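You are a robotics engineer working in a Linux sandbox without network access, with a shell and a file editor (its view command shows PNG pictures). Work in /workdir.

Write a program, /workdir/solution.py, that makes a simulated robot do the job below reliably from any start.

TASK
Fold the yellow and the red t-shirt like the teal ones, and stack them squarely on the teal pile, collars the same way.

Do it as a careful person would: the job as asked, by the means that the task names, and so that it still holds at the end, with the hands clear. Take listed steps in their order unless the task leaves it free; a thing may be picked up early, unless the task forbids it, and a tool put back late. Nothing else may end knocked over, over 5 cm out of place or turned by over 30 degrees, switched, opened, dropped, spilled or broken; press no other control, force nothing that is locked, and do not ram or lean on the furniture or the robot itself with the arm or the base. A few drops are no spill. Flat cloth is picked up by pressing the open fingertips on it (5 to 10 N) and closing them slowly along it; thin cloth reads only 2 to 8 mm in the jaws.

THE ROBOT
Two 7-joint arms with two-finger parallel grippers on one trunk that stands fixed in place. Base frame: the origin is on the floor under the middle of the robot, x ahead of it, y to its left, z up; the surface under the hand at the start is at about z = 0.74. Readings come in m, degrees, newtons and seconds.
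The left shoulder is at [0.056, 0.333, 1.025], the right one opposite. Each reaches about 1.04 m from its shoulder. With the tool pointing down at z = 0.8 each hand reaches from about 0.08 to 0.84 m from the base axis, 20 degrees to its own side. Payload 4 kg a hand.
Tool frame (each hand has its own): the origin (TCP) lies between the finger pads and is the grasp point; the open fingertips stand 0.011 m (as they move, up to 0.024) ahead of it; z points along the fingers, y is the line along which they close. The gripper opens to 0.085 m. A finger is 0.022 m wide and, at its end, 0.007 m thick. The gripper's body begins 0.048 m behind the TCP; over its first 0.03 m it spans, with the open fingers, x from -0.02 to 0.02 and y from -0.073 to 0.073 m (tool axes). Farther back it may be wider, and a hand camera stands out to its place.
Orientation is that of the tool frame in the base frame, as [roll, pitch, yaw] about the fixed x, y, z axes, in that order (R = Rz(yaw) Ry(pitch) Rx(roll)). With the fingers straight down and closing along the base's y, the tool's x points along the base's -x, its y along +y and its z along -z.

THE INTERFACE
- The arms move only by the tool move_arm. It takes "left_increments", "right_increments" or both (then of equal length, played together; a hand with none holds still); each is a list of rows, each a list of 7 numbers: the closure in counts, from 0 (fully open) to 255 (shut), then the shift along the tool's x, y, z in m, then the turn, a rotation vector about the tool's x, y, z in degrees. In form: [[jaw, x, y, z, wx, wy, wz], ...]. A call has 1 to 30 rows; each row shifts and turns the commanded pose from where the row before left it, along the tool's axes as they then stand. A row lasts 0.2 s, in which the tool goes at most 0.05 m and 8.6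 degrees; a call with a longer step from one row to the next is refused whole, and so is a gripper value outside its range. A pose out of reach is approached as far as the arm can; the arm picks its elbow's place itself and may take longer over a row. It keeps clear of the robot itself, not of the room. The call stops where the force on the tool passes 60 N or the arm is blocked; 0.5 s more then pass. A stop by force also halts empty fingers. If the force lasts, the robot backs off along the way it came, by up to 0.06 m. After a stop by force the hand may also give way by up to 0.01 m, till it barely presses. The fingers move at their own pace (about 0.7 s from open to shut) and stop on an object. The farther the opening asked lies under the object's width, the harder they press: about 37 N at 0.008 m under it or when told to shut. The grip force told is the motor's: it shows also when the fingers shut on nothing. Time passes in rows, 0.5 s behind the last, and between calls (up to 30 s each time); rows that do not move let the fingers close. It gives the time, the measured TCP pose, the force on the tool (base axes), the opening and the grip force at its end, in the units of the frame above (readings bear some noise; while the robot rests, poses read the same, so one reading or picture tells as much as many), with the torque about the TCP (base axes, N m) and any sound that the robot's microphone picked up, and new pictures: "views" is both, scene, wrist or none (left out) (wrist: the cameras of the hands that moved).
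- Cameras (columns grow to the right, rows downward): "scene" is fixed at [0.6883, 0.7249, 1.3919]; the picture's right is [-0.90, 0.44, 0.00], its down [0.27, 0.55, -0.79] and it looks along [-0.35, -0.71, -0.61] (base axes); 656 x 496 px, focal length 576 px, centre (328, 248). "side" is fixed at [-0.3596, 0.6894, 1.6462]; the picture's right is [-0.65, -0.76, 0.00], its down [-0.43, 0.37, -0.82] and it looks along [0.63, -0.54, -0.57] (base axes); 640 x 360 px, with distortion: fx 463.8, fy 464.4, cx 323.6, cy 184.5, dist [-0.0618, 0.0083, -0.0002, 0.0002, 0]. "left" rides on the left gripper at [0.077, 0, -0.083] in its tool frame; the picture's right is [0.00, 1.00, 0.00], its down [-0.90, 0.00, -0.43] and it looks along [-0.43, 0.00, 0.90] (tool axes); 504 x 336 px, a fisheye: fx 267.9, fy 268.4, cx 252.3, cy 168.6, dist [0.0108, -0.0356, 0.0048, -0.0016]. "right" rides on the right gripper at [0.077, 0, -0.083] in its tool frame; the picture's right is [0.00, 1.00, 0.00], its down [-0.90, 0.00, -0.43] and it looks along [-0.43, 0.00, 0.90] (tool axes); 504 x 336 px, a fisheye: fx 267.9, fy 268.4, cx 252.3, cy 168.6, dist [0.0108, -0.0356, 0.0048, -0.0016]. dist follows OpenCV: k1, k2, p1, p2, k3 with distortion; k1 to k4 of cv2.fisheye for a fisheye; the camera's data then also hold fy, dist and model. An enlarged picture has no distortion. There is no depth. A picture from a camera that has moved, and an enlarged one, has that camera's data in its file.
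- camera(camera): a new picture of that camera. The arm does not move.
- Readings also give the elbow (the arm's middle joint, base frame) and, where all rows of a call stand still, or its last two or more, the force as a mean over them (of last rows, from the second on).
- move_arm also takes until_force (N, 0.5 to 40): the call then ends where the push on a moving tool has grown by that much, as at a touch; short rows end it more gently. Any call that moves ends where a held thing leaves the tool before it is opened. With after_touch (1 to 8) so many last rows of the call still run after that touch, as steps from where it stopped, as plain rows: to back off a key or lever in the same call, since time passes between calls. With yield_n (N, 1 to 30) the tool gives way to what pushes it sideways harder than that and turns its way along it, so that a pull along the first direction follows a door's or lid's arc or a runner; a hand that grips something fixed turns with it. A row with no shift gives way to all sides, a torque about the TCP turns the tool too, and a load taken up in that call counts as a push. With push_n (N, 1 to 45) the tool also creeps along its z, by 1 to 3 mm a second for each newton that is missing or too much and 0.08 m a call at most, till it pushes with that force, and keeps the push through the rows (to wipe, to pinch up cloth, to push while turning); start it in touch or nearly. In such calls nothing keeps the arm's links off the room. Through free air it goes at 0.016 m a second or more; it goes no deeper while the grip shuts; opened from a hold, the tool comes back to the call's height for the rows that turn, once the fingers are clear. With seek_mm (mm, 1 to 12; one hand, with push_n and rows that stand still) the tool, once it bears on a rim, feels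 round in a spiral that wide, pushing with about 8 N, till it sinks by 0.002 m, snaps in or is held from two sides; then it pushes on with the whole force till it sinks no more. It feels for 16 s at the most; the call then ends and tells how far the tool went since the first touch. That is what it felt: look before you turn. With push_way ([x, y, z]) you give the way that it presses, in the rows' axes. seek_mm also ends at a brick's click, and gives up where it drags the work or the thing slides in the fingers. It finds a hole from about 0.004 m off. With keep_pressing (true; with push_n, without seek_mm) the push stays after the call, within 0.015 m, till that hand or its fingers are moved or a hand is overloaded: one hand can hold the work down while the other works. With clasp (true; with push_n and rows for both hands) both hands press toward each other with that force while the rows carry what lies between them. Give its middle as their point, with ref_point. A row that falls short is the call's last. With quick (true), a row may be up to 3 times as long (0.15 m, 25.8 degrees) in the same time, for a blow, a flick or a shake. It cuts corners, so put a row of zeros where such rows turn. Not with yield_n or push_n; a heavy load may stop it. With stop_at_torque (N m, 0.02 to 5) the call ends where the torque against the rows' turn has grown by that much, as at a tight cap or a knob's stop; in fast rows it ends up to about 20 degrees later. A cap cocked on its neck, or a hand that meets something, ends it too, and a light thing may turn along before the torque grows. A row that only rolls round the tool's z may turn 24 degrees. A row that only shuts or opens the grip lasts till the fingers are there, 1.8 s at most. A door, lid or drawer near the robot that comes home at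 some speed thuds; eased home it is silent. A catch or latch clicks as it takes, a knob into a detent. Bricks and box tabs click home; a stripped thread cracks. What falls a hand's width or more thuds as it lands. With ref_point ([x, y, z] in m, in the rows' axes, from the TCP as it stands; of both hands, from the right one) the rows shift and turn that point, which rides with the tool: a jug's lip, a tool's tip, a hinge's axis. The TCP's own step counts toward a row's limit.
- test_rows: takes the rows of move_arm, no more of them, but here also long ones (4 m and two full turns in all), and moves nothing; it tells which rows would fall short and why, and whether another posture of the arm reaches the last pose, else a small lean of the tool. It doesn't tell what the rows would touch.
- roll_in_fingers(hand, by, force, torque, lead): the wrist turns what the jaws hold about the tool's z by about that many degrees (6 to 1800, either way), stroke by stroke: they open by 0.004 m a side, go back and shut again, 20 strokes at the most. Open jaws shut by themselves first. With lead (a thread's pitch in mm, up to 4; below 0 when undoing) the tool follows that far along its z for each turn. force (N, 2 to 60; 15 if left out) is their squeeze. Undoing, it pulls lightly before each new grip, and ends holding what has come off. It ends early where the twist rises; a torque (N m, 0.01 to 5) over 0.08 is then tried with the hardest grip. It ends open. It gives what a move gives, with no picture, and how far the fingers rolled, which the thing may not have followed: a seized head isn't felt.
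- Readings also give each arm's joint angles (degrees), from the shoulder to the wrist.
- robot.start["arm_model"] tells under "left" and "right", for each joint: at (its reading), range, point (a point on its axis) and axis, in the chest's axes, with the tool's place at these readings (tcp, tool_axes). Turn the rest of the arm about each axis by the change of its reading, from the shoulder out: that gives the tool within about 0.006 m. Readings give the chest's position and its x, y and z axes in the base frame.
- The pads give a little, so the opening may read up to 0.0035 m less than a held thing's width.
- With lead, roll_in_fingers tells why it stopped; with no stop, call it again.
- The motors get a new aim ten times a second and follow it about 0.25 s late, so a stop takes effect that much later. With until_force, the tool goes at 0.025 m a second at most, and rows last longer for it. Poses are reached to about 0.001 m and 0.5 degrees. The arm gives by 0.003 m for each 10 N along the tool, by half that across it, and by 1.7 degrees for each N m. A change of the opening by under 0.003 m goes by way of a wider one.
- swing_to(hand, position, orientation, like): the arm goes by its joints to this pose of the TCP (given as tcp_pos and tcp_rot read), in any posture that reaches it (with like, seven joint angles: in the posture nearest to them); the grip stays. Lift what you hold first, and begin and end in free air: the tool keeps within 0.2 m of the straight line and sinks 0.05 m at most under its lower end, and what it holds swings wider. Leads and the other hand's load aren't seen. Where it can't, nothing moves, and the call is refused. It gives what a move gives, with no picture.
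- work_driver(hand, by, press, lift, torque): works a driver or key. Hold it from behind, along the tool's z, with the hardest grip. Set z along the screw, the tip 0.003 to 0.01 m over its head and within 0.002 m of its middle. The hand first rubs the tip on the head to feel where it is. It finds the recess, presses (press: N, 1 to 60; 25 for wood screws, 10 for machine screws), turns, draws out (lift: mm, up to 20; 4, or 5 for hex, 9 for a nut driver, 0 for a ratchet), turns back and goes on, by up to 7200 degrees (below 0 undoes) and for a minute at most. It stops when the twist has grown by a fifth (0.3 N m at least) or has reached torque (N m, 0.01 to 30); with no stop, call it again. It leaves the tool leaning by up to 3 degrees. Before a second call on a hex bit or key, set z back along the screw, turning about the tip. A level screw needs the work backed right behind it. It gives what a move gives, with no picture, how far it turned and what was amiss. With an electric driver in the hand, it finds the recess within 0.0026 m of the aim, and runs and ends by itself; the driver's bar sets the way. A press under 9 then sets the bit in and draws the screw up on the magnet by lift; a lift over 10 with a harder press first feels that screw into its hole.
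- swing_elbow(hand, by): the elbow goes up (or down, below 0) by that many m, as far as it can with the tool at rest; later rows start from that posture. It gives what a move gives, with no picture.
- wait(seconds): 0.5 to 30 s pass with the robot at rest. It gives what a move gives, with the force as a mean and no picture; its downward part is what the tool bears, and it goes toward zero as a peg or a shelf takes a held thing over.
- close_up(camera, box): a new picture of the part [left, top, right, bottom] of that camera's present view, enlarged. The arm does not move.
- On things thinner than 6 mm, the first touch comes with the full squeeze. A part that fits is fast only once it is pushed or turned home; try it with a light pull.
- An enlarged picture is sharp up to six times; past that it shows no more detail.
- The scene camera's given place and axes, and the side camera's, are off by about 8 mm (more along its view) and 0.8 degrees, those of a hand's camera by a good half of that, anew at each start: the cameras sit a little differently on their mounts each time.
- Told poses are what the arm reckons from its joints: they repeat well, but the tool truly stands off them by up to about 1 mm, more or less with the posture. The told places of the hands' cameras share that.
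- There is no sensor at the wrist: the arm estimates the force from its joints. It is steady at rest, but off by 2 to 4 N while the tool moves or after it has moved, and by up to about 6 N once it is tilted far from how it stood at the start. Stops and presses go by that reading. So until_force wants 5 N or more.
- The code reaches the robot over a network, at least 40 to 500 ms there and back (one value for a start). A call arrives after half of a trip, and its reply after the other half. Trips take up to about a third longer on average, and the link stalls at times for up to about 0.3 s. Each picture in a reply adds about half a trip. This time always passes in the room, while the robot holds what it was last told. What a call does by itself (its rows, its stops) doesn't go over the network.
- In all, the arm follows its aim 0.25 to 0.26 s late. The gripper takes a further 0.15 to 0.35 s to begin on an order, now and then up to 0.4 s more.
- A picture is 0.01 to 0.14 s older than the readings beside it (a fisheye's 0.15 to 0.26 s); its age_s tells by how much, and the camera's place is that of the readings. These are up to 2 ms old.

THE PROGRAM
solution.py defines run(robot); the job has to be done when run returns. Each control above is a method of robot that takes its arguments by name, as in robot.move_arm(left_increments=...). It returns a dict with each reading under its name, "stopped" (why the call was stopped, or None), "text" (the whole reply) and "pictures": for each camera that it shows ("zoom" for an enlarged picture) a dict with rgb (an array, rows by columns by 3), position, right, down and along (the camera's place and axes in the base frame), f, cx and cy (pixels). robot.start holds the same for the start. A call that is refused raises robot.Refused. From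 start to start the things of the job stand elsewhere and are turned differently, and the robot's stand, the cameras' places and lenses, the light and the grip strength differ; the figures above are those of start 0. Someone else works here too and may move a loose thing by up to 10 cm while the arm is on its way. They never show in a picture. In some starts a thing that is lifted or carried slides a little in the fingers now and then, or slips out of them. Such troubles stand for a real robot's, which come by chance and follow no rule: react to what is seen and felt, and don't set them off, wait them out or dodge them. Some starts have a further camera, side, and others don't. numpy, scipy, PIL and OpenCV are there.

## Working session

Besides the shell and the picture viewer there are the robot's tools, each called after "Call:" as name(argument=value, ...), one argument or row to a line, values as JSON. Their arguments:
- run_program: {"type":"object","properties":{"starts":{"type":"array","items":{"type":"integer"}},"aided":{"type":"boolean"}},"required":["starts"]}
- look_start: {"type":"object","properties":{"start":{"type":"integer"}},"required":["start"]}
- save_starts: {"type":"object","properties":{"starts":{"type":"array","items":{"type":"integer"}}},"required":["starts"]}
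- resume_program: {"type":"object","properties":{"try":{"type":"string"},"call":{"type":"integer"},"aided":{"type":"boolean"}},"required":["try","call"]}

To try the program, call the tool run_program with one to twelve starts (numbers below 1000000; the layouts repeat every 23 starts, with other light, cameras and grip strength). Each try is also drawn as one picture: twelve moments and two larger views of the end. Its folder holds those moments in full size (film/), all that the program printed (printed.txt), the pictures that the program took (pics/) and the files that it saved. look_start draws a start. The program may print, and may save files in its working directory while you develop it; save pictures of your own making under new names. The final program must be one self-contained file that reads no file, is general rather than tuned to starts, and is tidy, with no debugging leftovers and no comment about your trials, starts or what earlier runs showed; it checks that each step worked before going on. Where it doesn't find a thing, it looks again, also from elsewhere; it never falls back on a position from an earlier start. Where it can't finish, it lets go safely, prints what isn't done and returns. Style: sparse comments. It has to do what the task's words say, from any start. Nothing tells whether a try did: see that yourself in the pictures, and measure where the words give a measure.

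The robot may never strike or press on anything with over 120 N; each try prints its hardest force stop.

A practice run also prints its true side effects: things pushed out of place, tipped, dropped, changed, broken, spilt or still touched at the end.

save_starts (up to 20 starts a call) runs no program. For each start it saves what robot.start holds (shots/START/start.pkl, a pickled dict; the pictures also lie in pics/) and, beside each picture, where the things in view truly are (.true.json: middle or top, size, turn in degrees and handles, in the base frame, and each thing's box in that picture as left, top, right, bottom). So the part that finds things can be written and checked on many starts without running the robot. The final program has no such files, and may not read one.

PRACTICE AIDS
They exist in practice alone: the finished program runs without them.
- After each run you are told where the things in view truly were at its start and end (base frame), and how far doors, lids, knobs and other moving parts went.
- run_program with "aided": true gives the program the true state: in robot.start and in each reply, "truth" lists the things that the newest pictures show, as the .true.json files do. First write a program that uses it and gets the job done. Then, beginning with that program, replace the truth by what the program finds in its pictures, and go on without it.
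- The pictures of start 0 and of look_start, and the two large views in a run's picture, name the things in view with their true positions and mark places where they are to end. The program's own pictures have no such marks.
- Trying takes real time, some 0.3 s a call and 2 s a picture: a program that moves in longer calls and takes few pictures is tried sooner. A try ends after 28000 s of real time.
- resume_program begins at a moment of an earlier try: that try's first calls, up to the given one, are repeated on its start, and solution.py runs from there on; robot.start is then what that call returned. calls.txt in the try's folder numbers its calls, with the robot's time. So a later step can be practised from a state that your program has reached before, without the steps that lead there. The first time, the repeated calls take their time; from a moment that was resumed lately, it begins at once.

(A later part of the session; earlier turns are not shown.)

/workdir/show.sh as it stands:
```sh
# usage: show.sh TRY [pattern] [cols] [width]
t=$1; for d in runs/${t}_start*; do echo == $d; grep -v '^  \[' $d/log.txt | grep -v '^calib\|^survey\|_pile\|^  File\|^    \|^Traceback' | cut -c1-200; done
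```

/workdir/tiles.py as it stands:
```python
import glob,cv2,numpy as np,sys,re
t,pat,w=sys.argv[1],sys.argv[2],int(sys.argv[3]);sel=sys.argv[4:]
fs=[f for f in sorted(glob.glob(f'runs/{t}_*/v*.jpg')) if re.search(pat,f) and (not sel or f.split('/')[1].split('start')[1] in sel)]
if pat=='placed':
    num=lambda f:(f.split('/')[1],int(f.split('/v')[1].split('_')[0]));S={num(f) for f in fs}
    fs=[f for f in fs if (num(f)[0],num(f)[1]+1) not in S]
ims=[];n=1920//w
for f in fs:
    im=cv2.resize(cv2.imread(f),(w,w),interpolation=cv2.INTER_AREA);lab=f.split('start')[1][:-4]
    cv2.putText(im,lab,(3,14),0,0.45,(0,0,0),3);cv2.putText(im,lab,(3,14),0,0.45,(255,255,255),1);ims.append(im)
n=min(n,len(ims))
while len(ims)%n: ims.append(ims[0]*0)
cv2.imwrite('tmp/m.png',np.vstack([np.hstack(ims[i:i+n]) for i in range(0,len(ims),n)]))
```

```bash
cd /workdir && cp src/d_job.py tmp/d_job_031.py && cat > dev/seq.py <<'EOF'
import glob,re,sys
for d in sorted(glob.glob(f'runs/{sys.argv[1]}_*')):
    out=[]
    for l in open(d+'/log.txt'):
        if l.startswith('SHOW'):
            t=l.split()[1].split('_')[1]
            if t in('lay','side','takeoff','strip'): out.append({'lay':'L','side':'S','takeoff':'|T','strip':'OK'}[t])
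        elif l.startswith('span'): out[-1]+=str(int(float(l.split()[1])*100))
        elif l.startswith('misfit'): out[-1]+='(%.0f,%.0f)'%(float(l.split()[1]),1000*float(l.split()[3]))
        elif l.startswith('shove'): out.append('shove')
        elif l.startswith('MISHAP'): out.append('x' if l[6]==' ' else 'X['+l[8:-1]+']')
    print(d[5:],' '.join(out))
EOF
python3 dev/seq.py 031; sh show.sh 031 | grep -E '^==|MISHAP|placed|UPSET' | sed -E 's/([0-9]\.[0-9]{3})[0-9]+/\1/g; s/pile \[[^]]*\]//; s/call [0-9]+//' | cut -c1-170; python3 tiles.py 031 placed 240
```

```text
031_start46 shove L28 S40(8,160) S38(13,186) S42(25,184) L26 S39(7,179) OK shove L29 L29 S39(6,173) OK X[the sides are folded askew] L47 L25 L32 S40(3,145) S40(5,190) OK
031_start48 shove L25 L27 S38(7,150) S37(7,193) OK shove L27 S37(7,178) OK
031_start50 shove L27 S40(17,169) L24 S39(11,174) S38(5,175) OK shove L27 L25 S x L47 L27 S x shove L53 L x shove L46 L27 S38(14,158) S39(11,185) L25 S38(8,184) OK
031_start52 shove L26 L28 S39(7,152) S39(7,189) OK shove L28 S35(6,146) S39(5,211) OK
031_start55 shove L27 S39(6,152) S37(6,203) OK shove L26 L28 S38(5,166) S39(5,188) OK
031_start57 shove L26 S39(10,177) S37(8,170) S38(6,171) OK shove L21 L29 S37(6,201) OK
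031_start58 shove L26 S40(10,140) S40(6,178) OK shove L28 L29 S38(8,172) OK
031_start61 L26 L27 S39(10,224) S37(6,172) OK shove L26 L29 S37(7,168) S39(7,180) OK
031_start62 shove L25 L27 S37(7,156) S39(16,191) L25 S39(7,173) OK shove L26 S35(12,148) S37(8,205) S38(5,171) OK
031_start65 shove L26 L30 S38(8,166) S38(8,194) S39(5,186) OK shove L27 L30 S39(9,169) S38(7,212) OK
031_start66 shove L27 L27 S39(7,155) S39(6,171) S39(5,180) OK shove L28 L30 S40(8,164) S38(15,187) S38(6,188) OK
031_start84 L26 L27 S39(5,167) S38(7,187) OK shove L28 L28 S38(6,204) OK
== runs/031_start46
SHOW v15_placed yellow  size [0.229, 0.184, 0.005] off [-0.005, 0.0, 0.002, 0.007] turn 0.691 collar [0.223, 0.008]  top 0.825
SHOW v16_placed yellow  size [0.234, 0.185, 0.004] off [-0.009, -0.0, 0.002, 0.007] turn 0.512 collar [0.228, 0.004]  top 0.817
MISHAP! the sides are folded askew
SHOW v34_placed yellow  size [0.233, 0.185, 0.004] off [-0.009, 0.001, 0.003, 0.007] turn 0.434 collar [0.227, 0.006]  top 0.817
SHOW v37_placed red  size [0.222, 0.179, 0.005] off [0.014, -0.009, 0.011, -0.006] turn -0.552 collar [0.208, -0.002]  top 0.842
SHOW v38_placed red  size [0.225, 0.178, 0.005] off [0.012, -0.012, 0.011, -0.011] turn -1.633 collar [0.209, -0.002]  top 0.836
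== runs/031_start48
SHOW v13_placed yellow  size [0.22, 0.185, 0.005] off [0.011, -0.006, 0.013, 0.007] turn -1.133 collar [0.214, -0.004]  top 0.819
SHOW v14_placed yellow  size [0.224, 0.184, 0.006] off [0.008, -0.006, 0.015, 0.007] turn -1.822 collar [0.218, -0.006]  top 0.812
SHOW v23_placed yellow  size [0.224, 0.184, 0.006] off [0.008, -0.006, 0.015, 0.006] turn -1.847 collar [0.218, -0.006]  top 0.812
SHOW v26_placed red  size [0.225, 0.172, 0.01] off [-0.006, 0.003, -0.002, 0.004] turn 1.284 collar [0.215, -0.012]  top 0.842
SHOW v27_placed red  size [0.227, 0.17, 0.009] off [-0.012, 0.004, -0.006, 0.002] turn 0.742 collar [0.213, -0.014]  top 0.835
== runs/031_start50
SHOW v14_placed yellow  size [0.219, 0.177, 0.011] off [0.005, -0.001, 0.006, 0.007] turn 0.365 collar [0.205, 0.01]  top 0.82
SHOW v15_placed yellow  size [0.226, 0.176, 0.013] off [-0.002, -0.001, 0.007, 0.008] turn 0.054 collar [0.208, 0.008]  top 0.818
MISHAP the cloth is not in the fingers
MISHAP the cloth is not in the fingers
MISHAP the cloth is not in the fingers
SHOW v36_placed yellow  size [0.226, 0.176, 0.013] off [-0.001, -0.001, 0.007, 0.008] turn 0.072 collar [0.208, 0.008]  top 0.818
SHOW v39_placed red  size [0.215, 0.176, 0.009] off [-0.005, 0.001, -0.001, 0.009] turn -1.768 collar [0.219, 0.006]  top 0.845
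SHOW v40_placed red  size [0.222, 0.178, 0.009] off [-0.012, -0.001, -0.002, 0.01] turn -4.34 collar [0.222, 0.01]  top 0.833
== runs/031_start52
SHOW v13_placed yellow  size [0.222, 0.179, 0.005] off [-0.006, 0.002, -0.004, 0.004] turn 1.714 collar [0.214, 0.006]  top 0.82
SHOW v14_placed yellow  size [0.23, 0.179, 0.005] off [-0.011, 0.001, -0.003, 0.003] turn 0.979 collar [0.218, 0.006]  top 0.813
SHOW v24_placed yellow  size [0.23, 0.179, 0.005] off [-0.011, 0.001, -0.002, 0.003] turn 1.114 collar [0.218, 0.006]  top 0.813
SHOW v27_placed red  size [0.222, 0.176, 0.007] off [0.003, -0.006, 0.005, 0.001] turn -4.01 collar [0.214, 0.012]  top 0.839
SHOW v28_placed red  size [0.228, 0.176, 0.008] off [-0.002, -0.006, 0.006, 0.0] turn -3.944 collar [0.214, 0.008]  top 0.832
== runs/031_start55
SHOW v12_placed yellow  size [0.215, 0.173, 0.006] off [0.013, -0.006, 0.011, -0.003] turn -2.604 collar [0.205, 0.016]  top 0.828
SHOW v13_placed yellow  size [0.221, 0.174, 0.005] off [0.009, -0.003, 0.012, -0.003] turn -1.82 collar [0.209, 0.016]  top 0.817
SHOW v24_placed yellow  size [0.222, 0.173, 0.005] off [0.009, -0.003, 0.012, -0.004] turn -1.871 collar [0.208, 0.016]  top 0.817
SHOW v27_placed red  size [0.221, 0.178, 0.007] off [0.005, -0.009, 0.009, -0.001] turn -1.32 collar [0.215, 0.012]  top 0.839
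SHOW v28_placed red  size [0.222, 0.179, 0.006] off [0.002, -0.009, 0.006, -0.001] turn -1.623 collar [0.214, 0.012]  top 0.834
== runs/031_start57
SHOW v13_placed yellow  size [0.216, 0.175, 0.009] off [-0.004, -0.001, -0.006, 0.003] turn -0.69 collar [0.208, 0.006]  top 0.824
SHOW v14_placed yellow  size [0.223, 0.174, 0.01] off [-0.008, -0.0, -0.004, 0.004] turn -1.331 collar [0.213, 0.006]  top 0.818
SHOW v24_placed yellow  size [0.225, 0.176, 0.009] off [-0.009, -0.001, -0.005, 0.003] turn -1.268 collar [0.213, 0.006]  top 0.818
SHOW v27_placed red  size [0.22, 0.185, 0.004] off [-0.001, -0.001, -0.004, 0.005] turn 0.18 collar [0.214, 0.004]  top 0.847
SHOW v28_placed red  size [0.225, 0.185, 0.005] off [-0.007, -0.002, -0.003, 0.005] turn 0.116 collar [0.215, 0.006]  top 0.839
== runs/031_start58
SHOW v12_placed yellow  size [0.231, 0.179, 0.006] off [-0.002, -0.002, 0.008, -0.0] turn -0.811 collar [0.221, 0.002]  top 0.821
SHOW v13_placed yellow  size [0.238, 0.179, 0.005] off [-0.006, 0.0, 0.009, 0.0] turn 0.766 collar [0.224, -0.004]  top 0.814
SHOW v23_placed yellow  size [0.237, 0.179, 0.005] off [-0.006, -0.0, 0.009, -0.0] turn 0.455 collar [0.223, -0.002]  top 0.814
SHOW v26_placed red  size [0.225, 0.175, 0.004] off [-0.012, -0.006, -0.012, -0.007] turn -2.36 collar [0.213, -0.008]  top 0.838
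SHOW v27_placed red  size [0.223, 0.177, 0.004] off [-0.014, -0.009, -0.017, -0.008] turn -2.788 collar [0.209, -0.008]  top 0.837
== runs/031_start61
SHOW v19_placed yellow  size [0.225, 0.179, 0.004] off [0.002, 0.002, 0.007, 0.003] turn -0.755 collar [0.215, 0.002]  top 0.822
SHOW v20_placed yellow  size [0.232, 0.179, 0.005] off [-0.004, 0.002, 0.008, 0.004] turn -1.389 collar [0.218, 0.004]  top 0.817
SHOW v31_placed yellow  size [0.232, 0.179, 0.005] off [-0.004, 0.002, 0.008, 0.005] turn -1.281 collar [0.218, 0.002]  top 0.817
SHOW v34_placed red  size [0.213, 0.18, 0.005] off [0.006, -0.0, -0.004, 0.004] turn -0.31 collar [0.215, 0.004]  top 0.841
SHOW v35_placed red  size [0.216, 0.18, 0.004] off [-0.0, -0.0, -0.006, 0.002] turn 0.277 collar [0.214, 0.004]  top 0.835
SHOW v43_placed red  size [0.217, 0.179, 0.004] off [-0.005, -0.023, -0.008, -0.022] turn 1.745 collar [0.215, 0.002]  top 0.836
== runs/031_start62
SHOW v15_placed yellow  size [0.22, 0.187, 0.005] off [0.008, -0.005, 0.008, 0.005] turn -0.257 collar [0.222, 0.008]  top 0.82
SHOW v16_placed yellow  size [0.224, 0.188, 0.006] off [0.003, -0.006, 0.008, 0.005] turn -0.867 collar [0.226, 0.008]  top 0.815
SHOW v27_placed yellow  size [0.224, 0.188, 0.006] off [0.003, -0.006, 0.008, 0.005] turn -0.801 collar [0.226, 0.008]  top 0.815
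SHOW v30_placed red  size [0.222, 0.183, 0.008] off [-0.001, -0.011, -0.003, -0.001] turn -2.67 collar [0.224, -0.004]  top 0.839
SHOW v31_placed red  size [0.221, 0.183, 0.009] off [-0.004, -0.011, -0.003, 0.0] turn -2.338 collar [0.223, -0.006]  top 0.835
== runs/031_start65
SHOW v14_placed yellow  size [0.224, 0.171, 0.005] off [0.001, 0.007, 0.003, 0.006] turn 3.236 collar [0.214, -0.01]  top 0.828
SHOW v15_placed yellow  size [0.23, 0.17, 0.005] off [-0.005, 0.007, 0.005, 0.003] turn 3.06 collar [0.218, -0.012]  top 0.818
SHOW v26_placed yellow  size [0.231, 0.17, 0.005] off [-0.005, 0.007, 0.004, 0.003] turn 3.298 collar [0.217, -0.012]  top 0.818
SHOW v29_placed red  size [0.217, 0.187, 0.007] off [0.001, -0.005, -0.004, 0.012] turn 1.376 collar [0.213, 0.002]  top 0.837
SHOW v30_placed red  size [0.222, 0.186, 0.007] off [-0.004, -0.006, -0.003, 0.009] turn 1.146 collar [0.218, 0.002]  top 0.833
== runs/031_start66
SHOW v20_placed yellow  size [0.226, 0.174, 0.01] off [-0.003, 0.001, 0.001, 0.005] turn 1.759 collar [0.22, 0.0]  top 0.824
SHOW v21_placed yellow  size [0.232, 0.174, 0.01] off [-0.007, -0.001, 0.002, 0.007] turn 2.732 collar [0.222, -0.002]  top 0.816
SHOW v33_placed yellow  size [0.232, 0.174, 0.01] off [-0.007, -0.001, 0.002, 0.007] turn 2.964 collar [0.222, -0.004]  top 0.816
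SHOW v36_placed red  size [0.22, 0.186, 0.008] off [-0.004, -0.008, -0.009, 0.004] turn -0.771 collar [0.212, -0.006]  top 0.842
SHOW v37_placed red  size [0.222, 0.185, 0.007] off [-0.008, -0.007, -0.011, 0.005] turn -1.34 collar [0.212, -0.004]  top 0.839
== runs/031_start84
SHOW v19_placed yellow  size [0.222, 0.177, 0.008] off [0.005, -0.009, 0.005, -0.002] turn -2.117 collar [0.218, 0.004]  top 0.817
SHOW v20_placed yellow  size [0.229, 0.178, 0.008] off [-0.001, -0.01, 0.007, -0.001] turn -2.438 collar [0.221, 0.004]  top 0.812
SHOW v30_placed yellow  size [0.23, 0.178, 0.008] off [-0.001, -0.009, 0.006, -0.002] turn -2.29 collar [0.222, 0.006]  top 0.812
SHOW v33_placed red  size [0.216, 0.18, 0.005] off [0.003, 0.001, 0.001, 0.007] turn 2.142 collar [0.218, -0.006]  top 0.84
SHOW v34_placed red  size [0.221, 0.181, 0.006] off [-0.002, 0.0, -0.001, 0.007] turn 2.146 collar [0.217, -0.01]  top 0.836
SHOW v42_placed red  size [0.219, 0.18, 0.006] off [-0.004, -0.011, -0.004, -0.008] turn 0.942 collar [0.217, -0.01]  top 0.836
```

View /workdir/tmp/m.png

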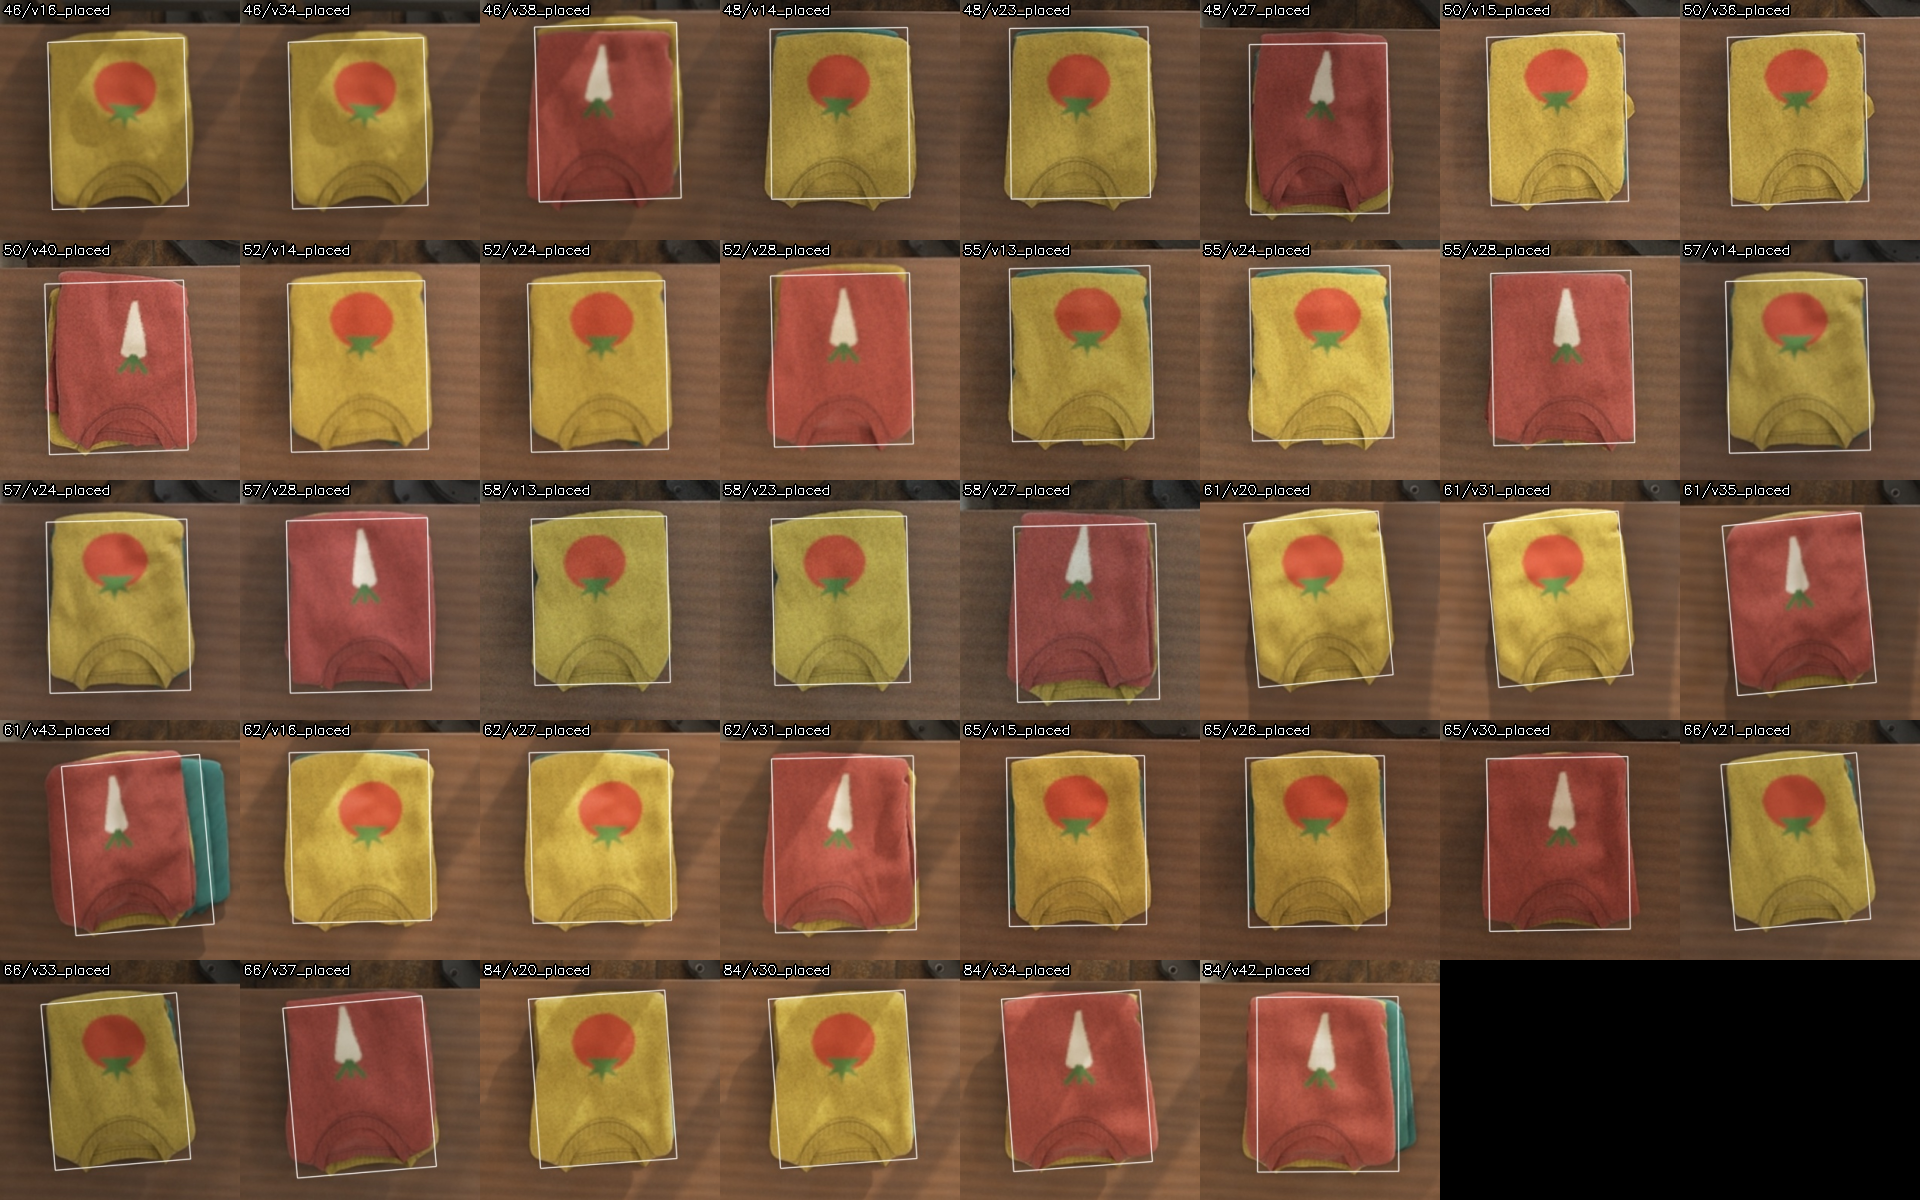

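```bash
cd /workdir && for s in 61 66 84; do echo == $s; grep -nE '^push|^pushed|pile' runs/031_start$s/log.txt | cut -c1-330; done
```

```text
== 61
22:SHOW v01_pile teal call 26 centre [0.384, -0.734] size [0.22, 0.179] top None
41:push [0.384, -0.777] [0.3, 0.4, -1.0] [([0.492, -0.038, 0.766], None), ([0.71, -0.702, 0.766], None), ([0.381, -0.671, 0.771], 0), ([0.393, -0.671, 0.75], 0)]
43:push [0.384, -0.715] [-1.5, -0.6, 1.0] [([0.492, -0.038, 0.766], None), ([0.71, -0.702, 0.766], None), ([0.382, -0.61, 0.771], 0), ([0.393, -0.61, 0.75], 0)]
45:push [0.384, -0.653] [-0.5, 1.4, 1.4] [([0.492, -0.038, 0.766], None), ([0.71, -0.702, 0.766], None), ([0.383, -0.548, 0.771], 0), ([0.394, -0.549, 0.75], 0)]
47:push [0.384, -0.591] [1.0, 1.6, -1.1] [([0.492, -0.038, 0.766], None), ([0.71, -0.702, 0.766], None), ([0.382, -0.487, 0.771], 0), ([0.393, -0.487, 0.75], 0)]
49:pushed [([0.492, -0.038, 0.766], None), ([0.71, -0.702, 0.766], None), ([0.382, -0.487, 0.771], 0), ([0.393, -0.487, 0.75], 0)]
52:SHOW v07_pile ('teal',) call 52 centre [0.382, -0.488] angle 5.252 size [0.221, 0.177] top None
163:SHOW v16_pile ('teal',) call 142 centre [0.381, -0.488] angle 5.34 size [0.219, 0.177] top None
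181:SHOW v19_placed yellow call 159 size [0.225, 0.179, 0.004] off [0.002, 0.002, 0.007, 0.003] turn -0.755 collar [0.215, 0.002] pile [0.381, -0.488, 5.34] top 0.822
202:SHOW v20_placed yellow call 180 size [0.232, 0.179, 0.005] off [-0.004, 0.002, 0.008, 0.004] turn -1.389 collar [0.218, 0.004] pile [0.381, -0.488, 5.34] top 0.817
325:SHOW v30_pile ('teal', 'yellow') call 285 centre [0.384, -0.486] angle 4.109 size [0.232, 0.179] top None
327:SHOW v31_placed yellow call 287 size [0.232, 0.179, 0.005] off [-0.004, 0.002, 0.008, 0.005] turn -1.281 collar [0.218, 0.002] pile [0.381, -0.488, 5.34] top 0.817
345:SHOW v34_placed red call 304 size [0.213, 0.18, 0.005] off [0.006, -0.0, -0.004, 0.004] turn -0.31 collar [0.215, 0.004] pile [0.381, -0.488, 5.34] top 0.841
366:SHOW v35_placed red call 325 size [0.216, 0.18, 0.004] off [-0.0, -0.0, -0.006, 0.002] turn 0.277 collar [0.214, 0.004] pile [0.381, -0.488, 5.34] top 0.835
371:push [0.381, -0.445] [0.9, 5.8, 8.0] [([0.367, -0.541, 0.793], None), ([0.368, -0.54, 0.815], None), ([0.381, -0.541, 0.771], 0), ([0.392, -0.538, 0.75], 0), ([0.744, -0.17, 0.551], 0)]
373:push [0.381, -0.506] [0.3, 11.5, 13.2] [([0.37, -0.611, 0.793], None), ([0.372, -0.609, 0.815], None), ([0.384, -0.601, 0.771], 0), ([0.393, -0.593, 0.75], 0), ([0.744, -0.17, 0.551], 0)]
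375:push [0.381, -0.568] [-0.1, 13.0, 20.3] [([0.373, -0.682, 0.793], None), ([0.374, -0.681, 0.815], None), ([0.385, -0.662, 0.771], 0), ([0.389, -0.646, 0.75], 0), ([0.744, -0.17, 0.551], 0)]
377:push [0.381, -0.629] [3.1, 15.8, 22.2] [([0.374, -0.751, 0.792], None), ([0.375, -0.75, 0.815], None), ([0.387, -0.723, 0.771], 0), ([0.389, -0.697, 0.75], 0), ([0.744, -0.17, 0.551], 0)]
379:pushed [([0.375, -0.735, 0.792], None), ([0.375, -0.735, 0.815], None), ([0.387, -0.706, 0.771], 0), ([0.39, -0.679, 0.75], 0), ([0.744, -0.17, 0.551], 0)]
382:SHOW v42_pile ('teal', 'yellow', 'red') call 342 centre [0.389, -0.716] angle 4.961 size [0.223, 0.224] top None
384:SHOW v43_placed red call 344 size [0.217, 0.179, 0.004] off [-0.005, -0.023, -0.008, -0.022] turn 1.745 collar [0.215, 0.002] pile [0.389, -0.716, 4.961] top 0.836
== 66
22:SHOW v01_pile teal call 26 centre [0.383, -0.634] size [0.221, 0.181] top None
41:push [0.383, -0.702] [0.3, -1.3, 0.4] [([0.564, 0.045, 0.766], None), ([0.675, -0.637, 0.766], None), ([0.381, -0.597, 0.771], 0), ([0.394, -0.598, 0.75], 0)]
43:push [0.383, -0.664] [0.5, -3.0, 1.6] [([0.564, 0.045, 0.766], None), ([0.675, -0.637, 0.766], None), ([0.381, -0.56, 0.771], 0), ([0.393, -0.56, 0.75], 0)]
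45:push [0.383, -0.627] [-0.4, -0.7, -0.1] [([0.564, 0.045, 0.766], None), ([0.675, -0.637, 0.766], None), ([0.381, -0.521, 0.771], 0), ([0.393, -0.522, 0.75], 0)]
47:push [0.383, -0.59] [-2.0, -2.2, 1.1] [([0.564, 0.045, 0.766], None), ([0.675, -0.637, 0.766], None), ([0.381, -0.485, 0.771], 0), ([0.393, -0.485, 0.75], 0)]
49:pushed [([0.564, 0.045, 0.766], None), ([0.675, -0.637, 0.766], None), ([0.381, -0.485, 0.771], 0), ([0.393, -0.485, 0.75], 0)]
52:SHOW v07_pile ('teal',) call 52 centre [0.379, -0.486] angle 4.87 size [0.222, 0.178] top None
190:SHOW v17_pile ('teal',) call 164 centre [0.379, -0.485] angle 4.985 size [0.221, 0.178] top None
208:SHOW v20_placed yellow call 181 size [0.226, 0.174, 0.01] off [-0.003, 0.001, 0.001, 0.005] turn 1.759 collar [0.22, 0.0] pile [0.379, -0.485, 4.985] top 0.824
229:SHOW v21_placed yellow call 202 size [0.232, 0.174, 0.01] off [-0.007, -0.001, 0.002, 0.007] turn 2.732 collar [0.222, -0.002] pile [0.379, -0.485, 4.985] top 0.816
368:SHOW v32_pile ('teal', 'yellow') call 319 centre [0.378, -0.484] angle 7.407 size [0.232, 0.175] top None
370:SHOW v33_placed yellow call 321 size [0.232, 0.174, 0.01] off [-0.007, -0.001, 0.002, 0.007] turn 2.964 collar [0.222, -0.004] pile [0.379, -0.485, 4.985] top 0.816
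388:SHOW v36_placed red call 338 size [0.22, 0.186, 0.008] off [-0.004, -0.008, -0.009, 0.004] turn -0.771 collar [0.212, -0.006] pile [0.379, -0.485, 4.985] top 0.842
409:SHOW v37_placed red call 359 size [0.222, 0.185, 0.007] off [-0.008, -0.007, -0.011, 0.005] turn -1.34 collar [0.212, -0.004] pile [0.379, -0.485, 4.985] top 0.839
414:push [0.379, -0.417] [-0.5, 4.9, 8.0] [([0.366, -0.516, 0.793], None), ([0.363, -0.515, 0.815], None), ([0.38, -0.512, 0.771], 0), ([0.393, -0.512, 0.75], 0)]
416:push [0.379, -0.454] [1.1, 5.9, 11.4] [([0.366, -0.556, 0.793], None), ([0.363, -0.555, 0.815], None), ([0.381, -0.548, 0.771], 0), ([0.393, -0.547, 0.75], 0)]
418:push [0.379, -0.491] [0.9, 7.5, 12.6] [([0.366, -0.597, 0.793], None), ([0.363, -0.597, 0.815], None), ([0.381, -0.586, 0.771], 0), ([0.394, -0.583, 0.75], 0)]
420:push [0.379, -0.528] [0.8, 7.2, 11.2] [([0.367, -0.643, 0.793], None), ([0.363, -0.642, 0.815], None), ([0.38, -0.623, 0.771], 0), ([0.391, -0.619, 0.75], 0)]
== 84
23:SHOW v01_pile teal call 26 centre [0.385, -0.736] size [0.222, 0.18] top None
42:push [0.385, -0.778] [-0.5, -0.4, 0.7] [([0.492, -0.038, 0.766], None), ([0.71, -0.703, 0.766], None), ([0.381, -0.674, 0.771], 0), ([0.394, -0.674, 0.75], 0)]
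44:push [0.385, -0.715] [-0.6, -2.1, 0.5] [([0.492, -0.038, 0.766], None), ([0.71, -0.703, 0.766], None), ([0.381, -0.611, 0.771], 0), ([0.393, -0.611, 0.75], 0)]
46:push [0.385, -0.652] [-2.6, -0.5, -0.3] [([0.492, -0.038, 0.766], None), ([0.71, -0.703, 0.766], None), ([0.381, -0.547, 0.771], 0), ([0.393, -0.547, 0.75], 0)]
48:push [0.385, -0.589] [-0.9, -2.2, -2.2] [([0.492, -0.038, 0.766], None), ([0.71, -0.703, 0.766], None), ([0.381, -0.484, 0.771], 0), ([0.393, -0.485, 0.75], 0)]
50:pushed [([0.492, -0.038, 0.766], None), ([0.71, -0.703, 0.766], None), ([0.381, -0.484, 0.771], 0), ([0.393, -0.485, 0.75], 0)]
53:SHOW v07_pile ('teal',) call 52 centre [0.381, -0.487] angle 4.04 size [0.221, 0.178] top None
164:SHOW v16_pile ('teal',) call 142 centre [0.382, -0.487] angle 4.05 size [0.222, 0.178] top None
182:SHOW v19_placed yellow call 159 size [0.222, 0.177, 0.008] off [0.005, -0.009, 0.005, -0.002] turn -2.117 collar [0.218, 0.004] pile [0.382, -0.487, 4.05] top 0.817
203:SHOW v20_placed yellow call 180 size [0.229, 0.178, 0.008] off [-0.001, -0.01, 0.007, -0.001] turn -2.438 collar [0.221, 0.004] pile [0.382, -0.487, 4.05] top 0.812
310:SHOW v29_pile ('teal', 'yellow') call 273 centre [0.385, -0.489] angle 1.711 size [0.229, 0.178] top None
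312:SHOW v30_placed yellow call 275 size [0.23, 0.178, 0.008] off [-0.001, -0.009, 0.006, -0.002] turn -2.29 collar [0.222, 0.006] pile [0.382, -0.487, 4.05] top 0.812
330:SHOW v33_placed red call 292 size [0.216, 0.18, 0.005] off [0.003, 0.001, 0.001, 0.007] turn 2.142 collar [0.218, -0.006] pile [0.382, -0.487, 4.05] top 0.84
352:SHOW v34_placed red call 314 size [0.221, 0.181, 0.006] off [-0.002, 0.0, -0.001, 0.007] turn 2.146 collar [0.217, -0.01] pile [0.382, -0.487, 4.05] top 0.836
357:push [0.382, -0.444] [-1.1, 4.6, 7.1] [([0.375, -0.541, 0.792], None), ([0.374, -0.545, 0.814], None), ([0.381, -0.54, 0.771], 0), ([0.391, -0.54, 0.75], 0)]
359:push [0.382, -0.506] [-0.7, 6.3, 9.7] [([0.375, -0.607, 0.792], None), ([0.374, -0.612, 0.814], None), ([0.382, -0.602, 0.771], 0), ([0.394, -0.599, 0.75], 0)]
361:push [0.382, -0.569] [0.2, 7.1, 12.2] [([0.374, -0.675, 0.792], None), ([0.373, -0.68, 0.814], None), ([0.382, -0.664, 0.771], 0), ([0.395, -0.657, 0.75], 0)]
363:push [0.382, -0.631] [0.8, 9.5, 19.6] [([0.375, -0.748, 0.792], None), ([0.373, -0.752, 0.814], None), ([0.382, -0.725, 0.771], 0), ([0.394, -0.712, 0.75], 0)]
365:pushed [([0.375, -0.747, 0.792], None), ([0.373, -0.752, 0.814], None), ([0.382, -0.725, 0.771], 0), ([0.394, -0.711, 0.75], 0)]
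368:SHOW v41_pile ('teal', 'yellow', 'red') call 331 centre [0.382, -0.741] angle 0.276 size [0.223, 0.205] top None
370:SHOW v42_placed red call 333 size [0.219, 0.18, 0.006] off [-0.004, -0.011, -0.004, -0.008] turn 0.942 collar [0.217, -0.01] pile [0.382, -0.741, 0.276] top 0.836
```

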